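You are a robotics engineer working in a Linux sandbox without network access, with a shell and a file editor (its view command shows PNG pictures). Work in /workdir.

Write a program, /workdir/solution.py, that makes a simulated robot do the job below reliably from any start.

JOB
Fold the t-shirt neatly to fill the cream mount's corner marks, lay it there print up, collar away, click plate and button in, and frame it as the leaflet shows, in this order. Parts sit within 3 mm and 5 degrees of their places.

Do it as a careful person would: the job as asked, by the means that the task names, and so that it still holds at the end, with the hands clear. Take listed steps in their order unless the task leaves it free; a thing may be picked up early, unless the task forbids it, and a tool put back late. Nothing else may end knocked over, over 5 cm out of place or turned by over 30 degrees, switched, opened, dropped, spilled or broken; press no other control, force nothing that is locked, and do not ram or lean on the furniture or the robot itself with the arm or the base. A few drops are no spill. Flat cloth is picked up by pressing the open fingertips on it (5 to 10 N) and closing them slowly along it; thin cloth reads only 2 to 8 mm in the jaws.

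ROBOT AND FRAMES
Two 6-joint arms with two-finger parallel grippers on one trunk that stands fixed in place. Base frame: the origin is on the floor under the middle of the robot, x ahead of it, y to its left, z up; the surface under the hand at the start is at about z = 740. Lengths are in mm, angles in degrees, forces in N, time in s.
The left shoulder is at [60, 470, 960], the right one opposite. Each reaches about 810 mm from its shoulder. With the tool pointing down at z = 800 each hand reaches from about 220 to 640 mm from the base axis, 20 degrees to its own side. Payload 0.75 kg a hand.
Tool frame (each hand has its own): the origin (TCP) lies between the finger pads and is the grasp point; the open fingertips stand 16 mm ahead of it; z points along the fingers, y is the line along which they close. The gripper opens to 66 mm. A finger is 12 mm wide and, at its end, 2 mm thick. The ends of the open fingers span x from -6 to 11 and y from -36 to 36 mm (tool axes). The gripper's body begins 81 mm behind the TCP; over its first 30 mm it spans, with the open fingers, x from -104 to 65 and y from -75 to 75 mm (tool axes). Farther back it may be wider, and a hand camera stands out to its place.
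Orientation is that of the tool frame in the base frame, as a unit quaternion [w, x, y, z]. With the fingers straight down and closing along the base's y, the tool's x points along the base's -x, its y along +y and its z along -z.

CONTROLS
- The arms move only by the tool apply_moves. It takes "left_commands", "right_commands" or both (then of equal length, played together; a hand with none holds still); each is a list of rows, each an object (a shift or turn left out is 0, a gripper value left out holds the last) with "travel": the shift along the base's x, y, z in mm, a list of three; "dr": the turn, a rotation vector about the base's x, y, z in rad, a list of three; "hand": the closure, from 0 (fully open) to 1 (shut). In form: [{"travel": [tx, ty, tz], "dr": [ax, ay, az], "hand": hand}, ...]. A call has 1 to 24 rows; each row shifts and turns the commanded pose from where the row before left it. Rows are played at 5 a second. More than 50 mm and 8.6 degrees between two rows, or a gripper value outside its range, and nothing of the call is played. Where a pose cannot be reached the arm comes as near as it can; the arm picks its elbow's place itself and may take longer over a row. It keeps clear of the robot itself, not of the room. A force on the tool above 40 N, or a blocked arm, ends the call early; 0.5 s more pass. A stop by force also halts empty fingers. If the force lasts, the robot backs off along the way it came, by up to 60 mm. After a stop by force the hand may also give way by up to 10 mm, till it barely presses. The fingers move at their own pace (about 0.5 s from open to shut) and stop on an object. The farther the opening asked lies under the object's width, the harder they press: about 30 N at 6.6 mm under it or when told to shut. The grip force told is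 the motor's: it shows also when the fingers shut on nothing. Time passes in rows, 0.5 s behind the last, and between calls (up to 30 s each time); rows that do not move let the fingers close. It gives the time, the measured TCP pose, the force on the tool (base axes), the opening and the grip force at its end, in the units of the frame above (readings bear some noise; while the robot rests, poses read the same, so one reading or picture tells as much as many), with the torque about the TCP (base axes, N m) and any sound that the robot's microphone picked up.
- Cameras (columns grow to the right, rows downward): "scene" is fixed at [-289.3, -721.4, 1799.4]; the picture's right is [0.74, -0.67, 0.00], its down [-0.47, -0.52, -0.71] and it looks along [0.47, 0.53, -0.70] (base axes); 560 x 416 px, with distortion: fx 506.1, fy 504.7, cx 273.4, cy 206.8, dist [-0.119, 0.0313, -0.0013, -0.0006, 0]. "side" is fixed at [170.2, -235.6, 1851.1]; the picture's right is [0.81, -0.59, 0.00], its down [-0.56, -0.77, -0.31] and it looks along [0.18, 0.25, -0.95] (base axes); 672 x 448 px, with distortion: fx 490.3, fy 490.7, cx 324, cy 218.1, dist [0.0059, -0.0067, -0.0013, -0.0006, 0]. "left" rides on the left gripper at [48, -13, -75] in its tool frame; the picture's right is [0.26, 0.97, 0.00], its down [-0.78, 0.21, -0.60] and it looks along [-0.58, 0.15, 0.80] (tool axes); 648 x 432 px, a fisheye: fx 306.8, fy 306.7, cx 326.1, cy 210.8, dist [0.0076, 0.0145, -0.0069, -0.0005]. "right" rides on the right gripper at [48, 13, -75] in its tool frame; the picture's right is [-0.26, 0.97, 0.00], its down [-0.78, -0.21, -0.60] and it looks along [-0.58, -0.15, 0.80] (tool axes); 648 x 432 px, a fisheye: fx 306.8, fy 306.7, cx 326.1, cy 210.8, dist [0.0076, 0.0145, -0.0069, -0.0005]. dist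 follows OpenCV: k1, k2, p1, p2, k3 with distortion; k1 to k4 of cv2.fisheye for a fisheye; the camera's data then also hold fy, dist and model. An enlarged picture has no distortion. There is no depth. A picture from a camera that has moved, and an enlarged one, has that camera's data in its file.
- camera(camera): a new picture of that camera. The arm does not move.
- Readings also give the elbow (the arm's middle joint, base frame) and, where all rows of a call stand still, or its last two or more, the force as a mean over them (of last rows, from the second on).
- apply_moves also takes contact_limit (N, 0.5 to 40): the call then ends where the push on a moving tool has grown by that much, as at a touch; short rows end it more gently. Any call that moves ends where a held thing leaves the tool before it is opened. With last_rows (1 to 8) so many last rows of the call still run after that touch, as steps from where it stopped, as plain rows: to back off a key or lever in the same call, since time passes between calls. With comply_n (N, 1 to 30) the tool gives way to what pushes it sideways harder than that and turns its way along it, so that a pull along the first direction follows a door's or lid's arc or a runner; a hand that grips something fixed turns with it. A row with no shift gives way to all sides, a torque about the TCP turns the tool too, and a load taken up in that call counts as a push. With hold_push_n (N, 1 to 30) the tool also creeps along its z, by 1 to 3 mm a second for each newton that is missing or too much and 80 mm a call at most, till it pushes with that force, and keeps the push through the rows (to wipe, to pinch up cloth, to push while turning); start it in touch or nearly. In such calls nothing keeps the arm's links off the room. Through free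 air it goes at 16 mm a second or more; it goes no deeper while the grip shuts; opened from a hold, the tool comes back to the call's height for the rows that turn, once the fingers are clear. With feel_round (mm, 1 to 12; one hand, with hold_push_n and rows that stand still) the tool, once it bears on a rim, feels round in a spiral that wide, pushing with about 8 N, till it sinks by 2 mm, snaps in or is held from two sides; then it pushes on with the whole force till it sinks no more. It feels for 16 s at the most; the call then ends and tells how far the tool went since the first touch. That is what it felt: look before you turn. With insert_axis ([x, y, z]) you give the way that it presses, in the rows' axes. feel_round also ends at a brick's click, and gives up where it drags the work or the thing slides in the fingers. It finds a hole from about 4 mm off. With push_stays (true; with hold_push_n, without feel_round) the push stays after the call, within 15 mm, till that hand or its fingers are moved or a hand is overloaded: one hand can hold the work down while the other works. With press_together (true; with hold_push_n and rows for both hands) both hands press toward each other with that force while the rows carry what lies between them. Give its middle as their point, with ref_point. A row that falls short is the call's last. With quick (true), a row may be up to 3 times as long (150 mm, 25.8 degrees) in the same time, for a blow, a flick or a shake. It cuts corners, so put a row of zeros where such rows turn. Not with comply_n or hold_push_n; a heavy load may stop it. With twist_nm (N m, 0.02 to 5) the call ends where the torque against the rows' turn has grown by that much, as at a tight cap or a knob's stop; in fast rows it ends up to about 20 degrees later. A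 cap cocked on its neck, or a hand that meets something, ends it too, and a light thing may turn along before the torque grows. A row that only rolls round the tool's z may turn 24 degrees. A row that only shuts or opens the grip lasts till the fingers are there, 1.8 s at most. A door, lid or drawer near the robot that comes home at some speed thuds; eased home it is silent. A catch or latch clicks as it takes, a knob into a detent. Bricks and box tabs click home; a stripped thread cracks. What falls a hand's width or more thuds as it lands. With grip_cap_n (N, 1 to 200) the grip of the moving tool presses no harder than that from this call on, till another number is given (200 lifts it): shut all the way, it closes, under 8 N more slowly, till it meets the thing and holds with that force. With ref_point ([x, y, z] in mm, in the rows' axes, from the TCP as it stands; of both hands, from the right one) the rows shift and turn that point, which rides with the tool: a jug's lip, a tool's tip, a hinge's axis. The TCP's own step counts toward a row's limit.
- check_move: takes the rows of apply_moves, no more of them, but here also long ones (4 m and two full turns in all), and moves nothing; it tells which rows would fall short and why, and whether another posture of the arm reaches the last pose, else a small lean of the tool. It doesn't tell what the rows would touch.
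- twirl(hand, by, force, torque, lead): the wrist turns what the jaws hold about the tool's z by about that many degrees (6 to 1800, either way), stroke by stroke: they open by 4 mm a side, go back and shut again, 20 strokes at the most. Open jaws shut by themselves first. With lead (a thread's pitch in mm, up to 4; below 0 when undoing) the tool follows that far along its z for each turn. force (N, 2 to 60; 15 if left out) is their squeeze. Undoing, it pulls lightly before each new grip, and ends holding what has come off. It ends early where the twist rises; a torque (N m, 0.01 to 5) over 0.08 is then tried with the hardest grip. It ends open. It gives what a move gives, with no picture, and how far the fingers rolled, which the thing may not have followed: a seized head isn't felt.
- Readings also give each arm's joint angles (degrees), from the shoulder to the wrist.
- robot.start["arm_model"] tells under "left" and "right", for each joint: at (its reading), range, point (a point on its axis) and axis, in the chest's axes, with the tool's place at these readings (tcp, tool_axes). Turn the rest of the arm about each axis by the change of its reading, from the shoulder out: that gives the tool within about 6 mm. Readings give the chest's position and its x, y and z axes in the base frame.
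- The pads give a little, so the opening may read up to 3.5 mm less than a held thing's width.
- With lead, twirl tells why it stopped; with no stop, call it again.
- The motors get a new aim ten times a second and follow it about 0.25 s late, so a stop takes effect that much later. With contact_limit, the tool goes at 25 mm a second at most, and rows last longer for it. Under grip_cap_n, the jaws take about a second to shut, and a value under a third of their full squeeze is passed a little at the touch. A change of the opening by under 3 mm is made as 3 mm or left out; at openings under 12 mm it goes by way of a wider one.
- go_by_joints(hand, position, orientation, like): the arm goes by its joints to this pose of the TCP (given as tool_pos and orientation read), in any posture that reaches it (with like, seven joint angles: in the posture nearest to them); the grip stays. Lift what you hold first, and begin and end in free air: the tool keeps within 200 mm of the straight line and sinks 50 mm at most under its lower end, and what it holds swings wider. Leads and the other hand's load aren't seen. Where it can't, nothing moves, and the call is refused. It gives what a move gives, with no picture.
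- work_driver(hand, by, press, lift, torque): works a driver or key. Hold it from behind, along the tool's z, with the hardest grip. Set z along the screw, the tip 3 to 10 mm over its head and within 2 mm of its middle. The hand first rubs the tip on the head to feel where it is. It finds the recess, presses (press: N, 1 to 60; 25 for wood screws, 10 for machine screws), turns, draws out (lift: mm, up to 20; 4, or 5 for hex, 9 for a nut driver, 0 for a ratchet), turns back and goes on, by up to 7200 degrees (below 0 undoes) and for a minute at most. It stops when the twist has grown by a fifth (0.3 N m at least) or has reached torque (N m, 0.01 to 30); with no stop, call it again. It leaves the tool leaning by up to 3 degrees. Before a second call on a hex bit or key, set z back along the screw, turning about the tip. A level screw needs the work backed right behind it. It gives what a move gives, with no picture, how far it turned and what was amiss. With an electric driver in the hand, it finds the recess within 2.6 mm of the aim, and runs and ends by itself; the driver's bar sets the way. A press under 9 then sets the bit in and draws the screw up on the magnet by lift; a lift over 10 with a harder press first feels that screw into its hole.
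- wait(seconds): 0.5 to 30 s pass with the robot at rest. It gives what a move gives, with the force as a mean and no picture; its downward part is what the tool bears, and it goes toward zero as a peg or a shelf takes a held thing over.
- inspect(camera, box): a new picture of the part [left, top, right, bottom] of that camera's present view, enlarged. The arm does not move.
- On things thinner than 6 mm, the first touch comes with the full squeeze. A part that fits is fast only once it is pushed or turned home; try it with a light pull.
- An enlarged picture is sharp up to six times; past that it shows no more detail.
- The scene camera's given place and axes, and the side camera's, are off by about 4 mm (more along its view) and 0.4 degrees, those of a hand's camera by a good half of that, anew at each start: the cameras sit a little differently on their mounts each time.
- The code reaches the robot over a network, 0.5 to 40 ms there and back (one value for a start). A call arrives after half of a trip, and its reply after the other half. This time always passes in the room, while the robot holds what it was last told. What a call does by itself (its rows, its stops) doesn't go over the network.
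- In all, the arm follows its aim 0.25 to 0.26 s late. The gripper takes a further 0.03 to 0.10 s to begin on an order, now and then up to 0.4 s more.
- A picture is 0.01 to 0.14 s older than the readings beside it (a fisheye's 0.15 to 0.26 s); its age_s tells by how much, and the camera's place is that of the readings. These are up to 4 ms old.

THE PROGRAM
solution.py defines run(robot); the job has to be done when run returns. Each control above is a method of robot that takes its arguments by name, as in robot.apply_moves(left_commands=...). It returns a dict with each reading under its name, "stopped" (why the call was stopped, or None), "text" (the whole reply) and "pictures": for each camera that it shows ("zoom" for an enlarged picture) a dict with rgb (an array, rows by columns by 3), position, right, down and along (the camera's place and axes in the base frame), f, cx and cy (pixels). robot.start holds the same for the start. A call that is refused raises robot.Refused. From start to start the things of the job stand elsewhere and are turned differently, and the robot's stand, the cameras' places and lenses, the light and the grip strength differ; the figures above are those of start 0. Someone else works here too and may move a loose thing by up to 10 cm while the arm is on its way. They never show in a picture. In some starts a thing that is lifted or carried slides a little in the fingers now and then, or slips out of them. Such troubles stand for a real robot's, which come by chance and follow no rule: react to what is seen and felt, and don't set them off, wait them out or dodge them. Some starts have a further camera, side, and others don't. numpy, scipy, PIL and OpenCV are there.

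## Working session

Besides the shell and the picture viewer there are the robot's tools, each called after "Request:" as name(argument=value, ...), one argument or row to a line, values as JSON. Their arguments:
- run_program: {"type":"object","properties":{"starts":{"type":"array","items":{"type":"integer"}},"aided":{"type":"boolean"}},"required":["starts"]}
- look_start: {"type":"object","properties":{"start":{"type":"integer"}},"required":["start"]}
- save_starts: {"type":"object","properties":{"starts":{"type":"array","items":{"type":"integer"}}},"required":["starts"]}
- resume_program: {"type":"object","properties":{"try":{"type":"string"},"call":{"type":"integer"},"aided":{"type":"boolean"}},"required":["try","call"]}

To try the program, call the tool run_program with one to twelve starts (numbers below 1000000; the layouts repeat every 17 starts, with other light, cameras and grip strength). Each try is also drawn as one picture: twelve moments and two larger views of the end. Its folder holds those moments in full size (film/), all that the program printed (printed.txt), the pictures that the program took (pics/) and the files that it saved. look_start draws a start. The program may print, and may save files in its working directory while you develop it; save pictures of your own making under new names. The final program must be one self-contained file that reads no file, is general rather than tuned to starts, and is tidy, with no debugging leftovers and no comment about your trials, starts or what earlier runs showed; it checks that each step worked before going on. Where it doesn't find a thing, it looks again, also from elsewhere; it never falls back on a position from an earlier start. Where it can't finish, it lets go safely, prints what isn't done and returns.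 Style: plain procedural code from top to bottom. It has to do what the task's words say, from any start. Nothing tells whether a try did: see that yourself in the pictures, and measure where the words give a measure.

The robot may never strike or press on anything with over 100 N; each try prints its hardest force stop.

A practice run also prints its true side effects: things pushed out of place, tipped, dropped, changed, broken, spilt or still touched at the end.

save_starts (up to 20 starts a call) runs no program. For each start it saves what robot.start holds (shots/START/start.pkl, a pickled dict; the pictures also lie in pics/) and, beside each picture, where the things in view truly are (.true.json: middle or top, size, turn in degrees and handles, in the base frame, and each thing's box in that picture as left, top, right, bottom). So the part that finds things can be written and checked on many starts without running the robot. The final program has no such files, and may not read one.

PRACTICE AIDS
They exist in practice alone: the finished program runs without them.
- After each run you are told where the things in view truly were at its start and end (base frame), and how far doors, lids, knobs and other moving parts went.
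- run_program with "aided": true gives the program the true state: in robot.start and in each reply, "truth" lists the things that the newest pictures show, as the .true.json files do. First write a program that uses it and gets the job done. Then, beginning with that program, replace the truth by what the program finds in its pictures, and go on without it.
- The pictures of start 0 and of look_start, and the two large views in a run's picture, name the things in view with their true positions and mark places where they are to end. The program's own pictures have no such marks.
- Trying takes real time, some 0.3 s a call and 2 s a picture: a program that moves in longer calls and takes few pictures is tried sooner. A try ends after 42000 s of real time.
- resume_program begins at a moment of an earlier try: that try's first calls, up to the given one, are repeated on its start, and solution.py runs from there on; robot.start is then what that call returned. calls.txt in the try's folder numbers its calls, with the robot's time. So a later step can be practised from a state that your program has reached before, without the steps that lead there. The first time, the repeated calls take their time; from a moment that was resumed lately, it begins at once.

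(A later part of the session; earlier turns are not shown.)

View /tmp/m.png

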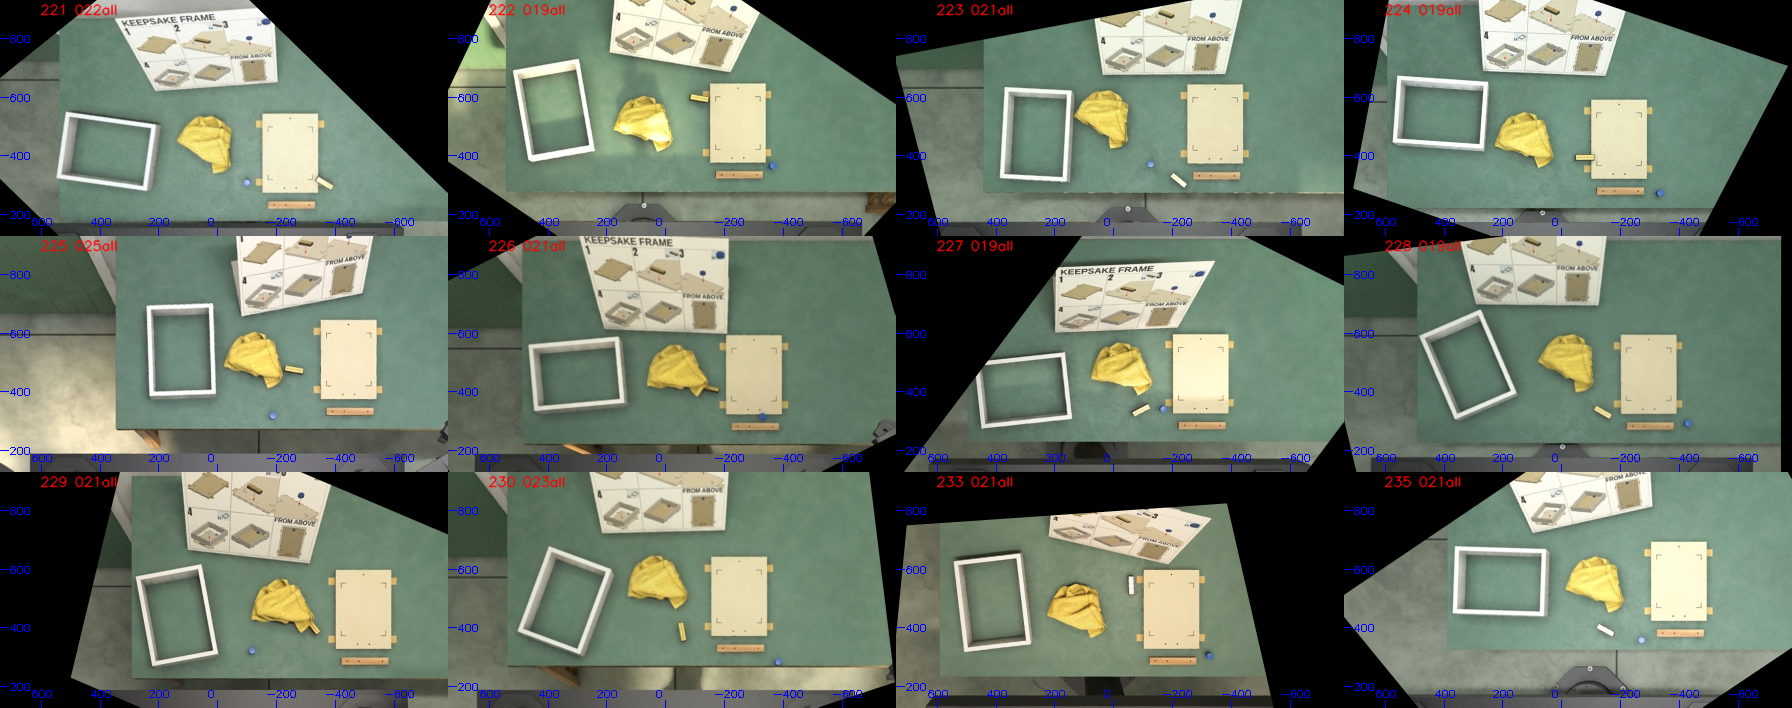

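```bash
cd /workdir; ls; ls dev tools old old/dev1 runs 2>/dev/null | head -100; cat dev/base.py
```

```text
__pycache__
dev
old
pics
runs
shots
solution.py
start0
tools
dev:
an.py
base.py
devtools.py
geo.py
p_1vision.py
p_2calib.py

old:
dev1
x_common.py

old/dev1:
an.py
base.py
devtools.py
geo.py
p_1vision.py
x_common.py

runs:
002_start11
003_start11
005_start11
006_start11
006_start28
007_start28
008_start1
008_start103
008_start120
008_start137
008_start154
008_start171
008_start18
008_start188
008_start35
008_start52
008_start69
008_start86
009_start1
009_start103
009_start120
009_start137
009_start154
009_start171
009_start18
009_start35
009_start52
009_start69
009_start86
010_start1
010_start103
010_start120
010_start137
010_start154
010_start171
010_start18
010_start188
010_start35
010_start52
010_start69
010_start86
011_start1
011_start103
011_start120
011_start137
011_start154
011_start171
011_start18
011_start188
011_start35
011_start52
011_start69
011_start86
012_start188
013_start188
014_start188
015_start188
016_start188
017_start188
018_start188
019_start18
020_start188
021_start188
022_start188
023_start188
024_start1
024_start18
024_start3
024_start9
025_start18
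026_start18
027_start18
028_start18
029_start204
029_start209
029_start212
030_start221
030_start222
030_start223
"""Folds the t-shirt onto the mount, clicks plate and button in and sets the frame round it."""
from types import SimpleNamespace

import cv2
import numpy as np
from scipy.optimize import least_squares
from scipy.spatial.transform import Rotation

HANDS = ('left', 'right')
SIDE = {'left': 1, 'right': -1}
UP = np.array([0.0, 0.0, 1.0])
TABLE = 740.0
BOARD = TABLE + 9
TIP = 16.0
UPPER_ARM, FOREARM, WRIST, ELBOW_SET = 305.9, 300.0, 199.8, 11.3

robot = None
S = SimpleNamespace()


class Stuck(Exception):
    """A step of the job could not be done."""


# ---------------------------------------------------------------- geometry

def vec(*a):
    return np.array(a, float)


def norm(v):
    return float(np.linalg.norm(v))


def unit(v):
    return np.asarray(v, float) / max(norm(v), 1e-9)


def turn(rotation_vector):
    return Rotation.from_rotvec(rotation_vector).as_matrix()


def rotvec(R):
    return Rotation.from_matrix(R).as_rotvec()


def about_up(angle):
    return turn(UP * np.radians(angle))


def heading(angle):
    return about_up(angle)[:, 0]


def angle_of(v):
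    return float(np.degrees(np.arctan2(v[1], v[0])))


def nearest(angle, to, period=180):
    return to + (angle - to + period / 2) % period - period / 2


def level(p, z=TABLE):
    return vec(p[0], p[1], z)


def attitude(yaw=0.0, lean=(0.0, 0.0)):
    """Fingers down, turned by yaw from closing along y, tips leaning toward lean (degrees, in x and y)."""
    return turn(np.radians([lean[1], -lean[0], 0.0])) @ about_up(yaw) @ np.diag([-1.0, 1.0, -1.0])


# ---------------------------------------------------------------- the arms

def shoulder(hand):
    return vec(60, 470 * SIDE[hand], 960)


def bearing(hand, p):
    return angle_of(np.asarray(p, float) - shoulder(hand))


def posture(hand, p, R):
    """Elbow and wrist for a tool pose, and by how much the arm could stretch farther."""
    wrist = p - WRIST * R[:, 2]
    w = wrist - shoulder(hand)
    d = norm(w)
    spread = np.arccos(np.clip((UPPER_ARM ** 2 + d * d - FOREARM ** 2) / (2 * UPPER_ARM * d), -1, 1))
    tilt = np.arctan2(norm(w[:2]), w[2]) - spread
    elbow = shoulder(hand) + UPPER_ARM * (np.sin(tilt) * heading(angle_of(w)) + np.cos(tilt) * UP)
    return elbow, wrist, min(UPPER_ARM + FOREARM - 4 - d, 4 * (67 + ELBOW_SET - np.degrees(tilt)))


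def arm_effects(hand, p, R, point):
    """Shift of a point on the tool and turn of the tool, for a radian of each joint and a mm of the arm's foot."""
    elbow, wrist, _ = posture(hand, p, R)
    across, forearm = heading(bearing(hand, wrist) + 90), unit(wrist - elbow)
    axes = [(shoulder(hand), UP), (shoulder(hand), across), (elbow, across), (wrist, forearm),
            (wrist, unit(np.cross(forearm, R[:, 2]))), (wrist, R[:, 2])]
    return np.c_[np.transpose([np.r_[np.cross(axis, point - origin), axis] for origin, axis in axes]), np.eye(6, 3)]


def offset_pose(hand, p, R, sign):
    """From a pose as read to the true one (sign 1) or back (sign -1)."""
    x = sign * arm_effects(hand, p, R, p) @ S.arm_error[hand]
    return p + x[:3], turn(x[3:]) @ R


def read_pose(hand):
    w, x, y, z = S.now[hand + '_orientation']
    return vec(*S.now[hand + '_tool_pos']), Rotation.from_quat([x, y, z, w]).as_matrix()


def pose(hand):
    """True place of the fingertips' middle, and attitude."""
    p, R = offset_pose(hand, *read_pose(hand), 1)
    return p + TIP * R[:, 2], R


def tip_of(hand):
    return pose(hand)[0]


def aim_of(hand):
    return S.aim[hand][0]


def force(hand):
    return vec(*S.now[hand + '_contact_force'])


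def gap(hand):
    return S.now[hand + '_finger_gap']


def note(reply):
    S.now.update({k: v for k, v in reply.items() if k != 'pictures'})
    return reply


def take_stand(hand):
    S.sent[hand], S.aim[hand] = read_pose(hand), pose(hand)


def begin(given):
    global robot
    robot = given
    S.now, S.sent, S.aim, S.opening = {}, {}, {}, {}
    S.arm_error = {h: np.zeros(9) for h in HANDS}
    S.lens_error = {name: np.zeros(6) for name in robot.start['pictures']}
    S.cameras = {name: {**c, 'rgb': None, 'size': c['rgb'].shape[1::-1]} for name, c in robot.start['pictures'].items()}
    note(robot.start)
    for h in HANDS:
        take_stand(h)
        S.opening[h] = min(gap(h), 66.0)


def within_reach(hand, tip, R):
    """The attitude, leant outward as little as the reach to this point asks for."""
    axis = heading(bearing(hand, tip) - 90)
    for angle in range(80):
        leant = turn(np.radians(angle) * axis) @ R
        if posture(hand, tip - TIP * leant[:, 2], leant)[2] > 0:
            break
    return leant


def way(tip=None, R=None, opening=None, speed=240.0, rows=1):
    """A waypoint of the fingertips; what is left out stays as it is."""
    return SimpleNamespace(tip=tip, R=R, opening=opening, speed=speed, rows=rows)


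def plan(legs):
    """Poses and openings, row by row, for legs that each give a waypoint by hand. The hands keep in step."""
    hands = [h for h in HANDS if any(h in leg for leg in legs)]
    at = {h: (*S.aim[h], S.opening[h]) for h in hands}
    steps = []
    for leg in legs:
        to, n = dict(at), 1
        for h, w in leg.items():
            to[h] = tuple(old if new is None else new for old, new in zip(at[h], (w.tip, w.R, w.opening)))
            angle = np.degrees(norm(rotvec(to[h][1] @ at[h][1].T)))
            n = max(n, w.rows, int(np.ceil(norm(to[h][0] - at[h][0]) * 5 / w.speed - 1e-6)), int(np.ceil(angle / 8)))
        for s in np.arange(1, n + 1) / n:
            step = {}
            for h in hands:
                (t0, R0, g0), (t1, R1, g1) = at[h], to[h]
                tip = t0 + s * (t1 - t0)
                step[h] = (tip, within_reach(h, tip, turn(s * rotvec(R1 @ R0.T)) @ R0), g0 + s * (g1 - g0))
            steps.append(step)
        at = to
    return steps


def rows_for(step):
    """Command rows by hand that lead to one planned step, each within a row's limits."""
    moves = {}
    for h, (tip, R, opening) in step.items():
        p, Q = offset_pose(h, tip - TIP * R[:, 2], R, -1)
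        moves[h] = (p - S.sent[h][0], rotvec(Q @ S.sent[h][1].T), 1 - float(np.clip(opening, 0, 66)) / 66)
        S.sent[h], S.aim[h], S.opening[h] = (p, Q), (tip, R), opening
    n = 1 + int(max(max(norm(shift) / 49.9, np.degrees(norm(spin)) / 8.55) for shift, spin, _ in moves.values()))
    return {h: n * [{'travel': (shift / n).tolist(), 'dr': (spin / n).tolist(), 'hand': closure}]
            for h, (shift, spin, closure) in moves.items()}


def move(legs, **options):
    """Plays the legs. True if they were played to their end."""
    steps = plan(legs)
    while steps:
        rows = {h: [] for h in steps[0]}
        while steps and max(map(len, rows.values())) <= 21:
            for h, more in rows_for(steps.pop(0)).items():
                rows[h] += more
        reply = note(robot.apply_moves(**{h + '_commands': r for h, r in rows.items()}, **options))
        cut = bool(reply['stopped']) or 'out of reach' in reply['text']
        if cut or 'hold_push_n' in options:
            for h in rows:
                take_stand(h)
        if cut:
            return False
    return True


def go(hand, *ways, **options):
    return move([{hand: w} for w in ways], **options)


def go_both(*pairs, **options):
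    return move([dict(zip(HANDS, pair)) for pair in pairs], **options)


def settle(goals, within=1.5, degrees=1.0, rounds=3):
    """Makes up for the joints' friction: shifts the aims till the hands rest at their goals (tip, attitude)."""
    for _ in range(rounds):
        leg = {}
        for h, (tip, R) in goals.items():
            at, Q = pose(h)
            shift, spin = tip - at, rotvec(R @ Q.T)
            if norm(shift * (1, 1, 0.5)) > within or np.degrees(norm(spin)) > degrees:
                leg[h] = way(aim_of(h) + np.clip(shift, -15, 15), turn(np.clip(spin, -0.05, 0.05)) @ S.aim[h][1])
        if not leg or not move([leg]):
            break
```

```bash
cd /workdir; cat dev/p_1vision.py; cat dev/p_2calib.py
```

```text
# ---------------------------------------------------------------- cameras

def project(c, points):
    d = np.asarray(points, float) - c['position']
    x, y, z = d @ c['right'], d @ c['down'], d @ c['along']
    k = c.get('dist')
    if c.get('model') == 'fisheye':
        r = np.maximum(np.hypot(x, y), 1e-9)
        t = np.minimum(np.arctan2(r, z), 1.5)
        g = t * (1 + k[0] * t ** 2 + k[1] * t ** 4 + k[2] * t ** 6 + k[3] * t ** 8) / r
        u, v = x * g, y * g
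    else:
        z = np.maximum(z, 1e-3)
        u, v = x / z, y / z
        if k is not None:
            r2 = np.minimum(u * u + v * v, 1.5)
            g = 1 + k[0] * r2 + k[1] * r2 ** 2 + k[4] * r2 ** 3
            u, v = (u * g + 2 * k[2] * u * v + k[3] * (r2 + 2 * u * u),
                    v * g + k[2] * (r2 + 2 * v * v) + 2 * k[3] * u * v)
    return np.stack([c['f'] * u + c['cx'], c.get('fy', c['f']) * v + c['cy']], -1)


def sample(image, uv, border=np.nan):
    flat = np.asarray(uv, np.float32).reshape(len(uv), -1, 2)
    values = cv2.remap(image, flat[..., 0], flat[..., 1], cv2.INTER_LINEAR, borderValue=border)
    return values.reshape(uv.shape[:-1] + image.shape[2:])


def moved(c, x):
    R = turn(x[3:])
    return {**c, 'position': c['position'] + x[:3], **{k: R @ c[k] for k in ('right', 'down', 'along')}}


def corrected(name, c):
    """A picture with its camera at the calibrated pose."""
    x = S.lens_error[name]
    if name in HANDS:
        p, R = read_pose(name)
        x = np.r_[R @ x[:3], R @ x[3:]] + arm_effects(name, p, R, c['position']) @ S.arm_error[name]
    return moved(c, x)


def picture(name):
    return corrected(name, robot.camera(camera=name)['pictures'][name])


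def enlarged(name, c, centre, half):
    """An enlarged picture of a level square, from the camera that c describes."""
    size = vec(*S.cameras[name]['size'])
    uv = project(c, centre + half * vec([1, 1, 0], [1, -1, 0], [-1, 1, 0], [-1, -1, 0]))
    box = np.r_[np.clip(uv.min(0), 0, size - 40), np.clip(uv.max(0), 40, size)]
    return corrected(name, robot.inspect(camera=name, box=[int(v) for v in box])['pictures']['zoom'])


def overhead():
    return 'side' if 'side' in S.cameras else 'scene'


def view(centre, half, name=None):
    name = name or overhead()
    return enlarged(name, corrected(name, S.cameras[name]), centre, half)


def chart(c, centre, half, step=1.0, yaw=0.0):
    """The picture as seen from above on the level of centre; rows go along the yaw, columns to its left."""
    s, t = (np.arange(-h, h + step / 2, step) for h in np.broadcast_to(half, 2))
    points = centre + np.stack(np.meshgrid(s, t, [0.0], indexing='ij'), -1)[:, :, 0] @ about_up(yaw).T
    return SimpleNamespace(rgb=sample(c['rgb'], project(c, points), 0), points=points, step=step)


def hues(rgb):
    """Logarithms of red over green and of green over blue."""
    v = np.log(cv2.blur(rgb.astype(np.float32), (3, 3)) + 2)
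    return v[..., 0] - v[..., 1], v[..., 1] - v[..., 2]


def yellow(rgb):
    red, warm = hues(rgb)
    return (red > -0.07) & (warm - 0.7 * red > 0.42) & (rgb.max(-1) > 40)


def pale(rgb):
    red, warm = hues(rgb)
    return (red > -0.08) & (red < 0.25) & (abs(warm - 0.7 * red - 0.1) < 0.3) & (rgb[..., 1] > 0.45 * np.percentile(rgb[..., 1], 99))


def disc(n):
    return cv2.getStructuringElement(cv2.MORPH_ELLIPSE, (int(n) | 1, int(n) | 1))


def opened(mask, n):
    return cv2.morphologyEx(mask.astype(np.uint8), cv2.MORPH_OPEN, disc(n)) > 0


def closed(mask, n):
    return cv2.morphologyEx(mask.astype(np.uint8), cv2.MORPH_CLOSE, disc(n)) > 0


def outlines(m, mask):
    """Outlines of the patches of a mask on a chart, in the base frame, the largest first."""
    found = cv2.findContours(mask.astype(np.uint8), cv2.RETR_EXTERNAL, cv2.CHAIN_APPROX_NONE)[0]
    return [m.points[line[:, 0, 1], line[:, 0, 0]] for line in sorted(found, key=cv2.contourArea, reverse=True)]


def area(line):
    return cv2.contourArea(line[:, :2].astype(np.float32))


def box_round(line, toward=0.0):
    """The tightest rectangle round an outline: middle, yaw (the one nearest to toward), length and width."""
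    yaw = nearest(cv2.minAreaRect(line[:, :2].astype(np.float32))[2], toward, 90)
    local = line @ about_up(yaw)
    length, width = np.ptp(local[:, :2], axis=0)
    return SimpleNamespace(middle=about_up(yaw) @ (local.min(0) + local.max(0)) / 2, yaw=yaw, length=length, width=width)


# ---------------------------------------------------------------- the mount, and calibration by it

MOUNT = vec(135, 95)
MARKS = vec(90, 76.2)


def on_mount(x, y, z=BOARD):
    return level(S.mount + vec(x, y, 0), z)


def spot_mount(c, centre, half):
    """Middle of the pale rectangle of the mount's size, or None."""
    m = chart(c, centre, half, 4.0)
    mask = pale(m.rgb).astype(np.float32)
    inner, outer = (tuple(int(v) for v in (MOUNT[::-1] + rim) / 2) for rim in (0, 20))
    inside, whole = (cv2.boxFilter(mask, -1, k, normalize=False, borderType=cv2.BORDER_CONSTANT) for k in (inner, outer))
    score = inside / np.prod(inner) - (whole - inside) / (np.prod(outer) - np.prod(inner))
    return m.points[np.unravel_index(score.argmax(), score.shape)] if score.max() > 0.55 else None


def mount_lines():
    """Points along the mount's edges and corner marks, the ways across them, and which lie on marks."""
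    points, across, marks = [], [], []
    for corner in vec([1, 1], [-1, 1], [-1, -1], [1, -1]):
        for axis in np.eye(2):
            along = corner * axis[::-1]
            for half, inward, mark in ((MOUNT, np.linspace(6, MOUNT @ abs(along) - 4, 12), False),
                                       (MARKS, np.linspace(4, 13, 4), True)):
                points += [on_mount(*(corner * half - along * s)) for s in inward]
                across += len(inward) * [np.r_[corner * axis, 0]]
                marks += len(inward) * [mark]
    return np.array(points), np.array(across), np.array(marks)


def sight_mount(c, x=np.zeros(6), reaches=(16, 8, 5, 3, 3)):
    """How far a picture's camera stands off its pose, judged by the mount, and the covariance of that; or None."""
    shade = cv2.GaussianBlur(c['rgb'][..., 0].astype(np.float32), (0, 0), 0.7)
    shade[cv2.dilate(opened(c['rgb'].max(2) < 62, 11).astype(np.uint8), disc(7)) > 0] = np.nan
    points, across, marks = mount_lines()
    index = np.arange(len(points))
    for reach in reaches:
        seen = moved(c, x)
        uv = project(seen, points)
        normal = (project(seen, points + np.cross(across, UP)) - uv)[:, ::-1] * (1, -1)
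        normal *= np.sign(((project(seen, points + across) - uv) * normal).sum(1, keepdims=True))
        normal /= np.maximum(np.linalg.norm(normal, axis=1, keepdims=True), 1e-9)
        s = np.arange(-reach - 3, reach + 3.1, 0.5)
        probe = sample(shade, uv[:, None] + s[:, None] * normal[:, None])
        score = np.nan_to_num(np.where(marks[:, None], np.minimum(probe[:, :-12], probe[:, 12:]) - probe[:, 6:-6],
                                       probe[:, 4:-8] - probe[:, 8:-4]))
        k = np.clip(score.argmax(1), 1, score.shape[1] - 2)
        before, peak, after = (score[index, k + i] for i in (-1, 0, 1))
        found = uv + normal * (s[k + 6] + 0.25 * np.clip((before - after) / (before - 2 * peak + after - 1e-6), -2, 2))[:, None]
        use = (peak > 20) & (~marks | (reach < 6))

        def misses(y):
            return np.r_[((project(moved(c, y), points[use]) - found[use]) * normal[use]).sum(1), y[:3] / 60, y[3:] / 0.3]

        fit = least_squares(misses, x, loss='cauchy', f_scale=reach / 6, x_scale=[1, 1, 1, 0.005, 0.005, 0.005])
        x = fit.x
    good = abs(fit.fun[:-6]) < 0.7
    if good.sum() < 60 or marks[use][good].sum() < 6:
        return None
    return x, 0.5 ** 2 * np.linalg.inv(fit.jac.T @ fit.jac + 1e-9 * np.eye(6))


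def sight_mount_afar(c):
    """The same for a camera that may be some degrees off."""
    found = spot_mount(c, S.mount, 330)
    if found is None:
        return None
    return sight_mount(c, np.r_[0, 0, 0, np.cross(unit(found - c['position']), unit(S.mount - c['position']))])


def sight_fingers(hand, pictures):
    """Shift of a hand's camera in tool axes, judged by where the open fingers' corners show; or None."""
    c, (p, R) = pictures[-1], read_pose(hand)
    shade = np.max([each['rgb'][..., 1] for each in pictures], 0).astype(np.float32)
    corners = p + vec([8.7, gap(hand) / 2 + 1, TIP], [8.7, -gap(hand) / 2 - 1, TIP]) @ R.T
    window = np.stack(np.meshgrid(*2 * [np.arange(-26, 26, 0.25)]), -1)
    found = []
    for corner in corners:
        uv = project(c, corner)
        ahead = window @ unit(project(c, corner + R @ vec(1, 0, 1)) - uv)
        patch = sample(shade, uv + window, 0)
        dark = opened(patch < (np.percentile(patch, 5) + np.percentile(patch[ahead > 5], 15)) / 2, 5)
        if not dark.any():
            return None
        found.append(uv + window[dark & (ahead > ahead[dark].max() - 0.5)].mean(0))
    fit = least_squares(lambda x: np.r_[(project(c, corners - R @ x) - found).ravel(), x / 10], np.zeros(3))
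    return fit.x if abs(fit.fun).max() < 1.5 and norm(fit.x) < 9 else None


def sightings_by(hand, stands):
    """Sightings of the mount by a hand's camera, each with what the unknown errors would add to it."""
    sightings, pictures = [], []
    for tip in stands:
        if len(sightings) == 3:
            break
        go(hand, way(tip, attitude(angle_of(S.mount - tip)), 66), way())
        c, (p, R) = picture(hand), read_pose(hand)
        pictures.append(c)
        sighting = sight_mount_afar(c)
        if sighting is not None:
            effects = np.c_[np.kron(np.eye(2), R), arm_effects(hand, p, R, c['position'])]
            sightings.append((hand, 1, effects, sighting[0], sighting[1] + np.diag(np.repeat([0.6, 0.0025], 3) ** 2)))
    if len(sightings) < 2:
        raise Stuck('the %s hand could not be calibrated on the mount' % hand)
    shift = sight_fingers(hand, pictures)
    if shift is not None:
        sightings.append((hand, 0, np.eye(3, 15), shift, 0.7 ** 2 * np.eye(3)))
    return sightings


def solve_errors(sightings):
    """Finds the mount's place and the errors of cameras and joints that explain the sightings best."""
    spreads = {'mount': vec(30, 30)}
    for name in S.cameras:
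        spreads[name] = (np.repeat([2.5, 0.004, 0.015, 0.005, 0.04, 6], [3, 3, 1, 2, 3, 3]) if name in HANDS
                         else np.repeat([5, 0.008], 3))
    ends = dict(zip(spreads, np.cumsum([len(v) for v in spreads.values()])))
    columns = {name: slice(ends[name] - len(spreads[name]), ends[name]) for name in spreads}
    weight = np.diag(np.concatenate(list(spreads.values())) ** -2.0)
    pull = np.zeros(len(weight))
    for name, by_mount, effects, x, covariance in sightings:
        A = np.zeros((len(x), len(weight)))
        A[:, columns['mount']] = -by_mount * np.eye(len(x), 2)
        A[:, columns[name]] = effects
        weight += A.T @ np.linalg.solve(covariance, A)
        pull += A.T @ np.linalg.solve(covariance, x)
    errors = np.linalg.solve(weight, pull)
    S.mount = S.mount + np.r_[errors[:2], 0]
    for name in S.cameras:
        S.lens_error[name] = errors[columns[name]][:6]
    for h in HANDS:
        S.arm_error[h] = errors[columns[h]][6:]
        take_stand(h)


def rest(hand):
    """The waypoint where a hand is out of the cameras' way."""
    return way(vec(170, 640 * SIDE[hand], 1040), attitude(30 * SIDE[hand]))


def calibrate():
    go_both([rest(h) for h in HANDS], [way(), way()])
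    fixed = sorted(set(S.cameras) - set(HANDS), reverse=True)
    for name in 2 * fixed:
        S.mount = spot_mount(picture(name), vec(480, -100, BOARD), (340, 700))
        if S.mount is not None:
            break
    else:
        raise Stuck('the mount was not found')
    sightings = []
    for name in fixed:
        c = view(S.mount, 200, name)
        sighting = sight_mount_afar(c)
        if sighting is not None:
            sightings.append((name, 1, np.eye(6), *sighting))
    y = max(S.mount[1] + 300, -60)
    stands = {'right': [on_mount(-150, 0, 920), on_mount(-20, -110, 930), vec(420, y - 100, 960)],
              'left': [vec(370, y, 990), vec(470, y + 10, 930), vec(330, y - 60, 920)]}
    for h in ('right', 'left'):
        sightings += sightings_by(h, stands[h] + [tip + 70 * UP for tip in stands[h]])
        go(h, rest(h))
    solve_errors(sightings)
```

```bash
cd /workdir; cat dev/devtools.py; cat dev/an.py; for f in tools/*; do echo "== $f"; cat $f; done
```

```text
# ---- development harness
import pickle, time, os, sys, glob, copy, json
class Logged:
    def __init__(s, r, n=0):
        s.r, s.n, s.start, s.Refused = r, n, r.start, r.Refused
        s.t0 = time.time(); s.pending = False
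        s.log = open('log.txt', 'w')
    def flush(s):
        if s.pending:
            os.makedirs('state', exist_ok=True)
            pickle.dump({**vars(S), **s.after}, open('state/%d.pkl' % s.n, 'wb'))
    def __getattr__(s, name):
        f = getattr(s.r, name)
        def call(**k):
            s.flush()
            t = time.time(); rep = f(**k); s.n += 1; s.pending = True
            s.after = copy.deepcopy({k: getattr(S, k) for k in ('sent', 'aim', 'opening')})
            if name == 'apply_moves' and (rep['stopped'] or 'out of reach' in rep['text'] or 'hold_push_n' in k):
                note(rep)
                for h in HANDS:
                    if h + '_commands' in k: s.after['sent'][h], s.after['aim'][h] = read_pose(h), pose(h)
            o = {a: (len(b) if a.endswith('commands') else b) for a, b in k.items()}
            line = '#%d %s %s real %.1f/%.0f' % (s.n, name, o, time.time() - t, time.time() - s.t0)
            if 'time_s' in rep:
                line += ' t=%.1f' % rep['time_s']
                for h in HANDS:
                    if h + '_commands' in k or name == 'wait':
                        note(rep); line += ' | %s %s F%s g%.1f' % (h[0], tip_of(h).round(1).tolist(), [round(f) for f in rep[h + '_contact_force']], rep[h + '_finger_gap'])
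                extra = [l for l in rep['text'].split('\n') if not l.startswith(('time_s', 'left_', 'right_', 'chest')) and 'joints allow' not in l and not l.startswith('stops so far') or 'stopped' in l]
                line += ' ' + str(extra) if extra else ''
            if rep.get('stopped'): line += ' STOP ' + str(rep['stopped'])
            s.log.write(line + '\n'); s.log.flush()
            os.makedirs('shots', exist_ok=True)
            for c, p in rep.get('pictures', {}).items():
                q = dict(p); q['rgb'] = cv2.imencode('.jpg', p['rgb'][:, :, ::-1], [cv2.IMWRITE_JPEG_QUALITY, 97])[1]
                pickle.dump({'cam': q, 'name': k.get('camera'), 'zoom': c == 'zoom', 'now': {a: b for a, b in S.now.items() if a not in ('text', 'arm_model')}, 'truth': rep.get('truth'), 'S': {a: b for a, b in vars(S).items() if a not in ('now', 'truth')}}, open('shots/%d.pkl' % s.n, 'wb'))
            if rep.get('truth'): S.truth = {**getattr(S, 'truth', {}), **{t['name'].split()[-1]: t for t in rep['truth']}}
            return rep
        return call
def say(*a):
    robot.log.write(' '.join(str(x) for x in a) + '\n'); robot.log.flush()
def dev_begin(r, run=None, call=0, state=None):
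    global robot
    np.set_printoptions(precision=1, suppress=True, linewidth=200)
    if run is None:
        begin(Logged(r))
    else:
        robot = Logged(r, call)
        vars(S).update(pickle.load(open('/workdir/runs/%s/state/%d.pkl' % (run, state or call), 'rb')))
    if r.start.get('truth'): S.truth = {**getattr(S, 'truth', {}), **{t['name'].split()[-1]: t for t in r.start['truth']}}
def keep(name, c):
    cv2.imwrite('v_%03d_%s.png' % (robot.n, name), c['rgb'][:, :, ::-1]); return c
def snap(name, centre=(460, 30, 745), half=230, cam=None):
    return keep(name, view(vec(*centre), half, cam))
def shirt():
    t = S.truth['t-shirt']; say('shirt', {k: t.get(k) for k in ('centre', 'own_corners', 'neck', 'lies_open', 'top_z')}); return t
def start_no(): return int(os.getcwd().split('start')[-1].split('_')[0])
def run_no(): return int(os.path.basename(os.getcwd()).split('_')[0])
def layout_truth():
    th = {}
    for f in glob.glob('/workdir/shots/%d/pics/*.true.json' % (start_no() % 17)):
        for t in json.load(open(f))['things']: th[t['name'].split()[-1]] = t
    S.truth = {**th, **getattr(S, 'truth', {})}
def done(): robot.flush()
def angles(hand, p, R):
    e, w, spare = posture(hand, p, R); az = bearing(hand, w); o = heading(az)
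    up = np.degrees(np.arctan2((e - shoulder(hand)) @ o, (e - shoulder(hand))[2])); fore = np.arctan2((w - e) @ o, (w - e)[2])
    roll, pitch, spin = Rotation.from_matrix((about_up(az) @ turn([0, fore, 0])).T @ R).as_euler('ZYZ', degrees=True)
    return vec(az, up - ELBOW_SET, np.degrees(fore) - up + ELBOW_SET, roll, pitch, spin, spare)
def body_points(tip, R, opening):
    op = opening / 2; P = []
    for lo, hi in (((-25, -77, -100), (25, 77, -65)), ((-110, -27, -135), (-45, 27, -92)), ((42, -25, -92), (67, 25, -68)), ((-35, -35, -230), (35, 35, -100)), ((-27, -op - 26, -62), (27, op + 26, -50)), ((-6, -op - 2, 14), (8, op + 2, 16))):
        P.append(np.stack(np.meshgrid(*[np.linspace(a, b, max(2, int((b - a) / 14) + 1)) for a, b in zip(lo, hi)]), -1).reshape(-1, 3))
    return np.vstack(P) @ R.T + tip - TIP * R[:, 2]
_plan = plan
def plan(legs):
    from scipy.spatial import cKDTree
    steps = _plan(legs); worst = 999; told = set()
    for i, st in enumerate(steps):
        for h, (tip, R, g) in st.items():
            q = angles(h, tip - TIP * R[:, 2], R)
            if h not in told and not (q[6] > -1 and 12 < q[4] < 125 and abs(q[5]) < 173 and abs(q[3]) < 100 and q[2] < 172): say('UNREACHABLE', h, i, tip, q); told.add(h)
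        both = [st.get(h) or (*S.aim[h], S.opening[h]) for h in HANDS]
        if norm(both[0][0] - both[1][0]) < 330:
            d = cKDTree(body_points(*both[0])).query(body_points(*both[1]))[0].min()
            if d < worst: worst, k = d, i
    if worst < 22: say('CLOSE', round(worst), 'row', k)
    return steps
import sys, pickle, glob, os, json, numpy as np, cv2
sys.path[:0]=['/workdir/dev','/workdir/tools']
np.set_printoptions(precision=1, suppress=True, linewidth=200)
from mont import mont
for f in ['/workdir/dev/base.py']+sorted(glob.glob('/workdir/dev/p_*.py')): exec(compile(open(f).read(),f,'exec'))
def shot(run,n):
    d=pickle.load(open(f'/workdir/runs/{run}/shots/{n}.pkl','rb'))
    c=d['cam']; c['rgb']=np.ascontiguousarray(cv2.imdecode(c['rgb'],1)[:,:,::-1]); c['_now']=d['now']; c['_name']=d['name']; c['_zoom']=d['zoom']; c['_truth']=d['truth']
    if 'S' in d:
        vars(S).update(d['S']); S.now=d['now']
        if run.startswith('030'): recal(run)
        c=corrected(d['name'],c)
    return c
def ortho_(c,x0,x1,y0,y1,z,res=1.0):
    X,Y=np.meshgrid(np.arange(x1,x0,-res),np.arange(y1,y0,-res),indexing='ij')
    uv=project(c,np.stack([X,Y,X*0+z],-1)).astype(np.float32)
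    return cv2.remap(c['rgb'],uv[...,0],uv[...,1],cv2.INTER_LINEAR)
def bgr(a): return np.ascontiguousarray(a[:,:,::-1])
def truth_of(s):
    th={}
    for f in glob.glob(f'/workdir/shots/{s%17}/pics/*.true.json'):
        for t in json.load(open(f))['things']: th[t['name'].split()[-1]]=t
    return th
def say(*a): print(*a)
def grid(im,x1,y1,res,step=50,col=(255,0,0)):
    im=im.copy()
    for x in range(int(x1//step)*step,int(x1-im.shape[0]*res),-step):
        r=int((x1-x)/res); cv2.line(im,(0,r),(8,r),col,1); cv2.putText(im,str(x),(9,r+4),0,.35,col,1)
    for y in range(int(y1//step)*step,int(y1-im.shape[1]*res),-step):
        c=int((y1-y)/res); cv2.line(im,(c,im.shape[0]-8),(c,im.shape[0]),col,1); cv2.putText(im,str(y),(c-10,im.shape[0]-11),0,.35,col,1)
    return im
def named(run,pat):
    return [int(os.path.basename(f).split('_')[1]) for f in sorted(glob.glob(f'/workdir/runs/{run}/v_*{pat}*.png'))]
def runs_of(n): return [os.path.basename(d) for d in sorted(glob.glob('/workdir/runs/%03d_*'%n),key=lambda d:int(d.split('start')[1]))]

def recal(run):
    s,S.mount=pickle.load(open(f'/workdir/runs/{run}/sight.pkl','rb')); S.arm_error={h:np.zeros(9) for h in HANDS}; S.lens_error={}; S.sent={}; S.aim={}
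    solve_errors([(n,int(p is not None),np.c_[E,np.eye(len(x),3)*(p is not None)] if n in HANDS else E,x-(0 if len(x)==6 else vec(0,0,1.2)),C) for n,p,E,x,C in s])
def named_shot(run,pat): return shot(run,named(run,pat)[0])
def named(run,pat):
    return [int(os.path.basename(f).split('_')[1].split('.')[0]) for f in sorted(glob.glob(f'/workdir/runs/{run}/v_*_{pat}.png'))]
def plan_view(c,x0,x1,y0,y1,res,z=745,label=''):
    im=cv2.resize(bgr(ortho_(c,x0,x1,y0,y1,z,res/2)),None,fx=.5,fy=.5,interpolation=cv2.INTER_AREA)
    im=grid(im,x1,y1,res,200 if res>2.5 else 100 if res>1 else 50); cv2.putText(im,label,(40,14),0,.45,(0,0,255),1,cv2.LINE_AA); return im
== tools/__pycache__
== tools/b
#!/bin/bash
# usage: tools/b exp.py  (experiment on stdin if no file)
cd /workdir
cat dev/base.py $(ls dev/p_*.py 2>/dev/null) dev/devtools.py > solution.py
cat >> solution.py
python3 -m py_compile solution.py && date
== tools/l
#!/bin/bash
# tools/l RUN [start]: condensed log
for n in $(echo $1 | tr , ' '); do for d in /workdir/runs/$(printf %03d $n)_start${2:-*}; do echo "== $(basename $d)"; sed -E "s/apply_moves//; s/_commands//g; s/'//g; s/\{camera: (\w+), box[^}]*\}/\1/; s/array//g; s/ +/ /g; s/\(the readings are from after the stop\)//; s/; the commanded pose is now the measured one//g; s/ STOP .*/ STOP/" $d/log.txt | grep -v "${3:-^shirt}" | cut -c1-${W:-230}; tail -n 8 $d/printed.txt; done; done
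== tools/mont.py
#!/usr/bin/env python3
import sys, cv2, numpy as np, os
def mont(files, out='/tmp/m.png', cols=3, w=560):
    ims=[]
    for f in files:
        im=cv2.imread(f) if isinstance(f,str) else f
        if im is None: continue
        im=cv2.resize(im,(w,int(im.shape[0]*w/im.shape[1])),interpolation=cv2.INTER_AREA if im.shape[1]>w else cv2.INTER_CUBIC)
        if isinstance(f,str): cv2.putText(im,os.path.basename(f)[:-4],(4,16),0,.5,(0,0,255),1,cv2.LINE_AA)
        ims.append(im)
    h=max(i.shape[0] for i in ims)
    ims=[np.pad(i,((0,h-i.shape[0]),(0,0),(0,0))) for i in ims]
    cols=min(cols,len(ims))
    while len(ims)%cols: ims.append(ims[0]*0)
    cv2.imwrite(out,np.vstack([np.hstack(ims[i:i+cols]) for i in range(0,len(ims),cols)]))
if __name__=='__main__':
    mont(sys.argv[3:],cols=int(sys.argv[1]),w=int(sys.argv[2]))
== tools/o
#!/usr/bin/env python3
# tools/o RUN PATTERNS x0,x1,y0,y1 cols res [starts]: top-down montage; 'm' prefix = relative to the mount, 'z' = relative to fold zone
exec(open('/workdir/dev/an.py').read())
a=sys.argv[1:]+[None]*4; rel=a[2][0] if a[2][0] in 'mz' else ''; box=np.array(list(map(float,a[2].lstrip('mz').split(',')))); res=float(a[4]); ims=[]
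for n in a[0].split(','):
  for run in runs_of(int(n)):
    s=run.split('start')[1]
    if a[5] and s not in a[5].split(','): continue
    for f in sorted({f for p in a[1].split(',') for f in glob.glob(f'/workdir/runs/{run}/v_*_{p}.png')}):
        k=os.path.basename(f)[:-4].split('_'); c=shot(run,int(k[1]))
        o=np.repeat({'':vec(0,0),'m':S.mount[:2],'z':vec(getattr(S,'edge',0),getattr(S,'lane',0))}[rel],2)
        ims.append(plan_view(c,*(box+o),res,755,s+' '+k[1]+k[2]))
mont(ims,cols=int(a[3]),w=ims[0].shape[1])
== tools/v
#!/usr/bin/env python3
# tools/v RUN PATTERN[,PATTERN] [cols] [width] [starts]: montage of a batch's v_ pictures
import sys,glob,cv2
sys.path.insert(0,'/workdir/tools')
from mont import mont
a=sys.argv[1:]+[None]*4
ims=[]
for run in a[0].split(','):
  for d in sorted(glob.glob('/workdir/runs/%03d_*'%int(run)),key=lambda d:int(d.split('start')[1])):
    s=d.split('start')[1]
    if a[4] and s not in a[4].split(','): continue
    fs=sorted({f for p in a[1].split(',') for f in glob.glob(d+'/v_*_%s.png'%p)})
    for f in fs:
        im=cv2.imread(f); w=int(a[3] or 400); im=cv2.resize(im,(w,int(im.shape[0]*w/im.shape[1])),interpolation=cv2.INTER_AREA)
        cv2.putText(im,s+' '+f.split('/v_')[1][:-4],(3,14),0,.45,(0,0,255),1,cv2.LINE_AA); ims.append(im)
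mont(ims,cols=int(a[2] or 4),w=int(a[3] or 400))cat: tools/__pycache__: Is a directory
```

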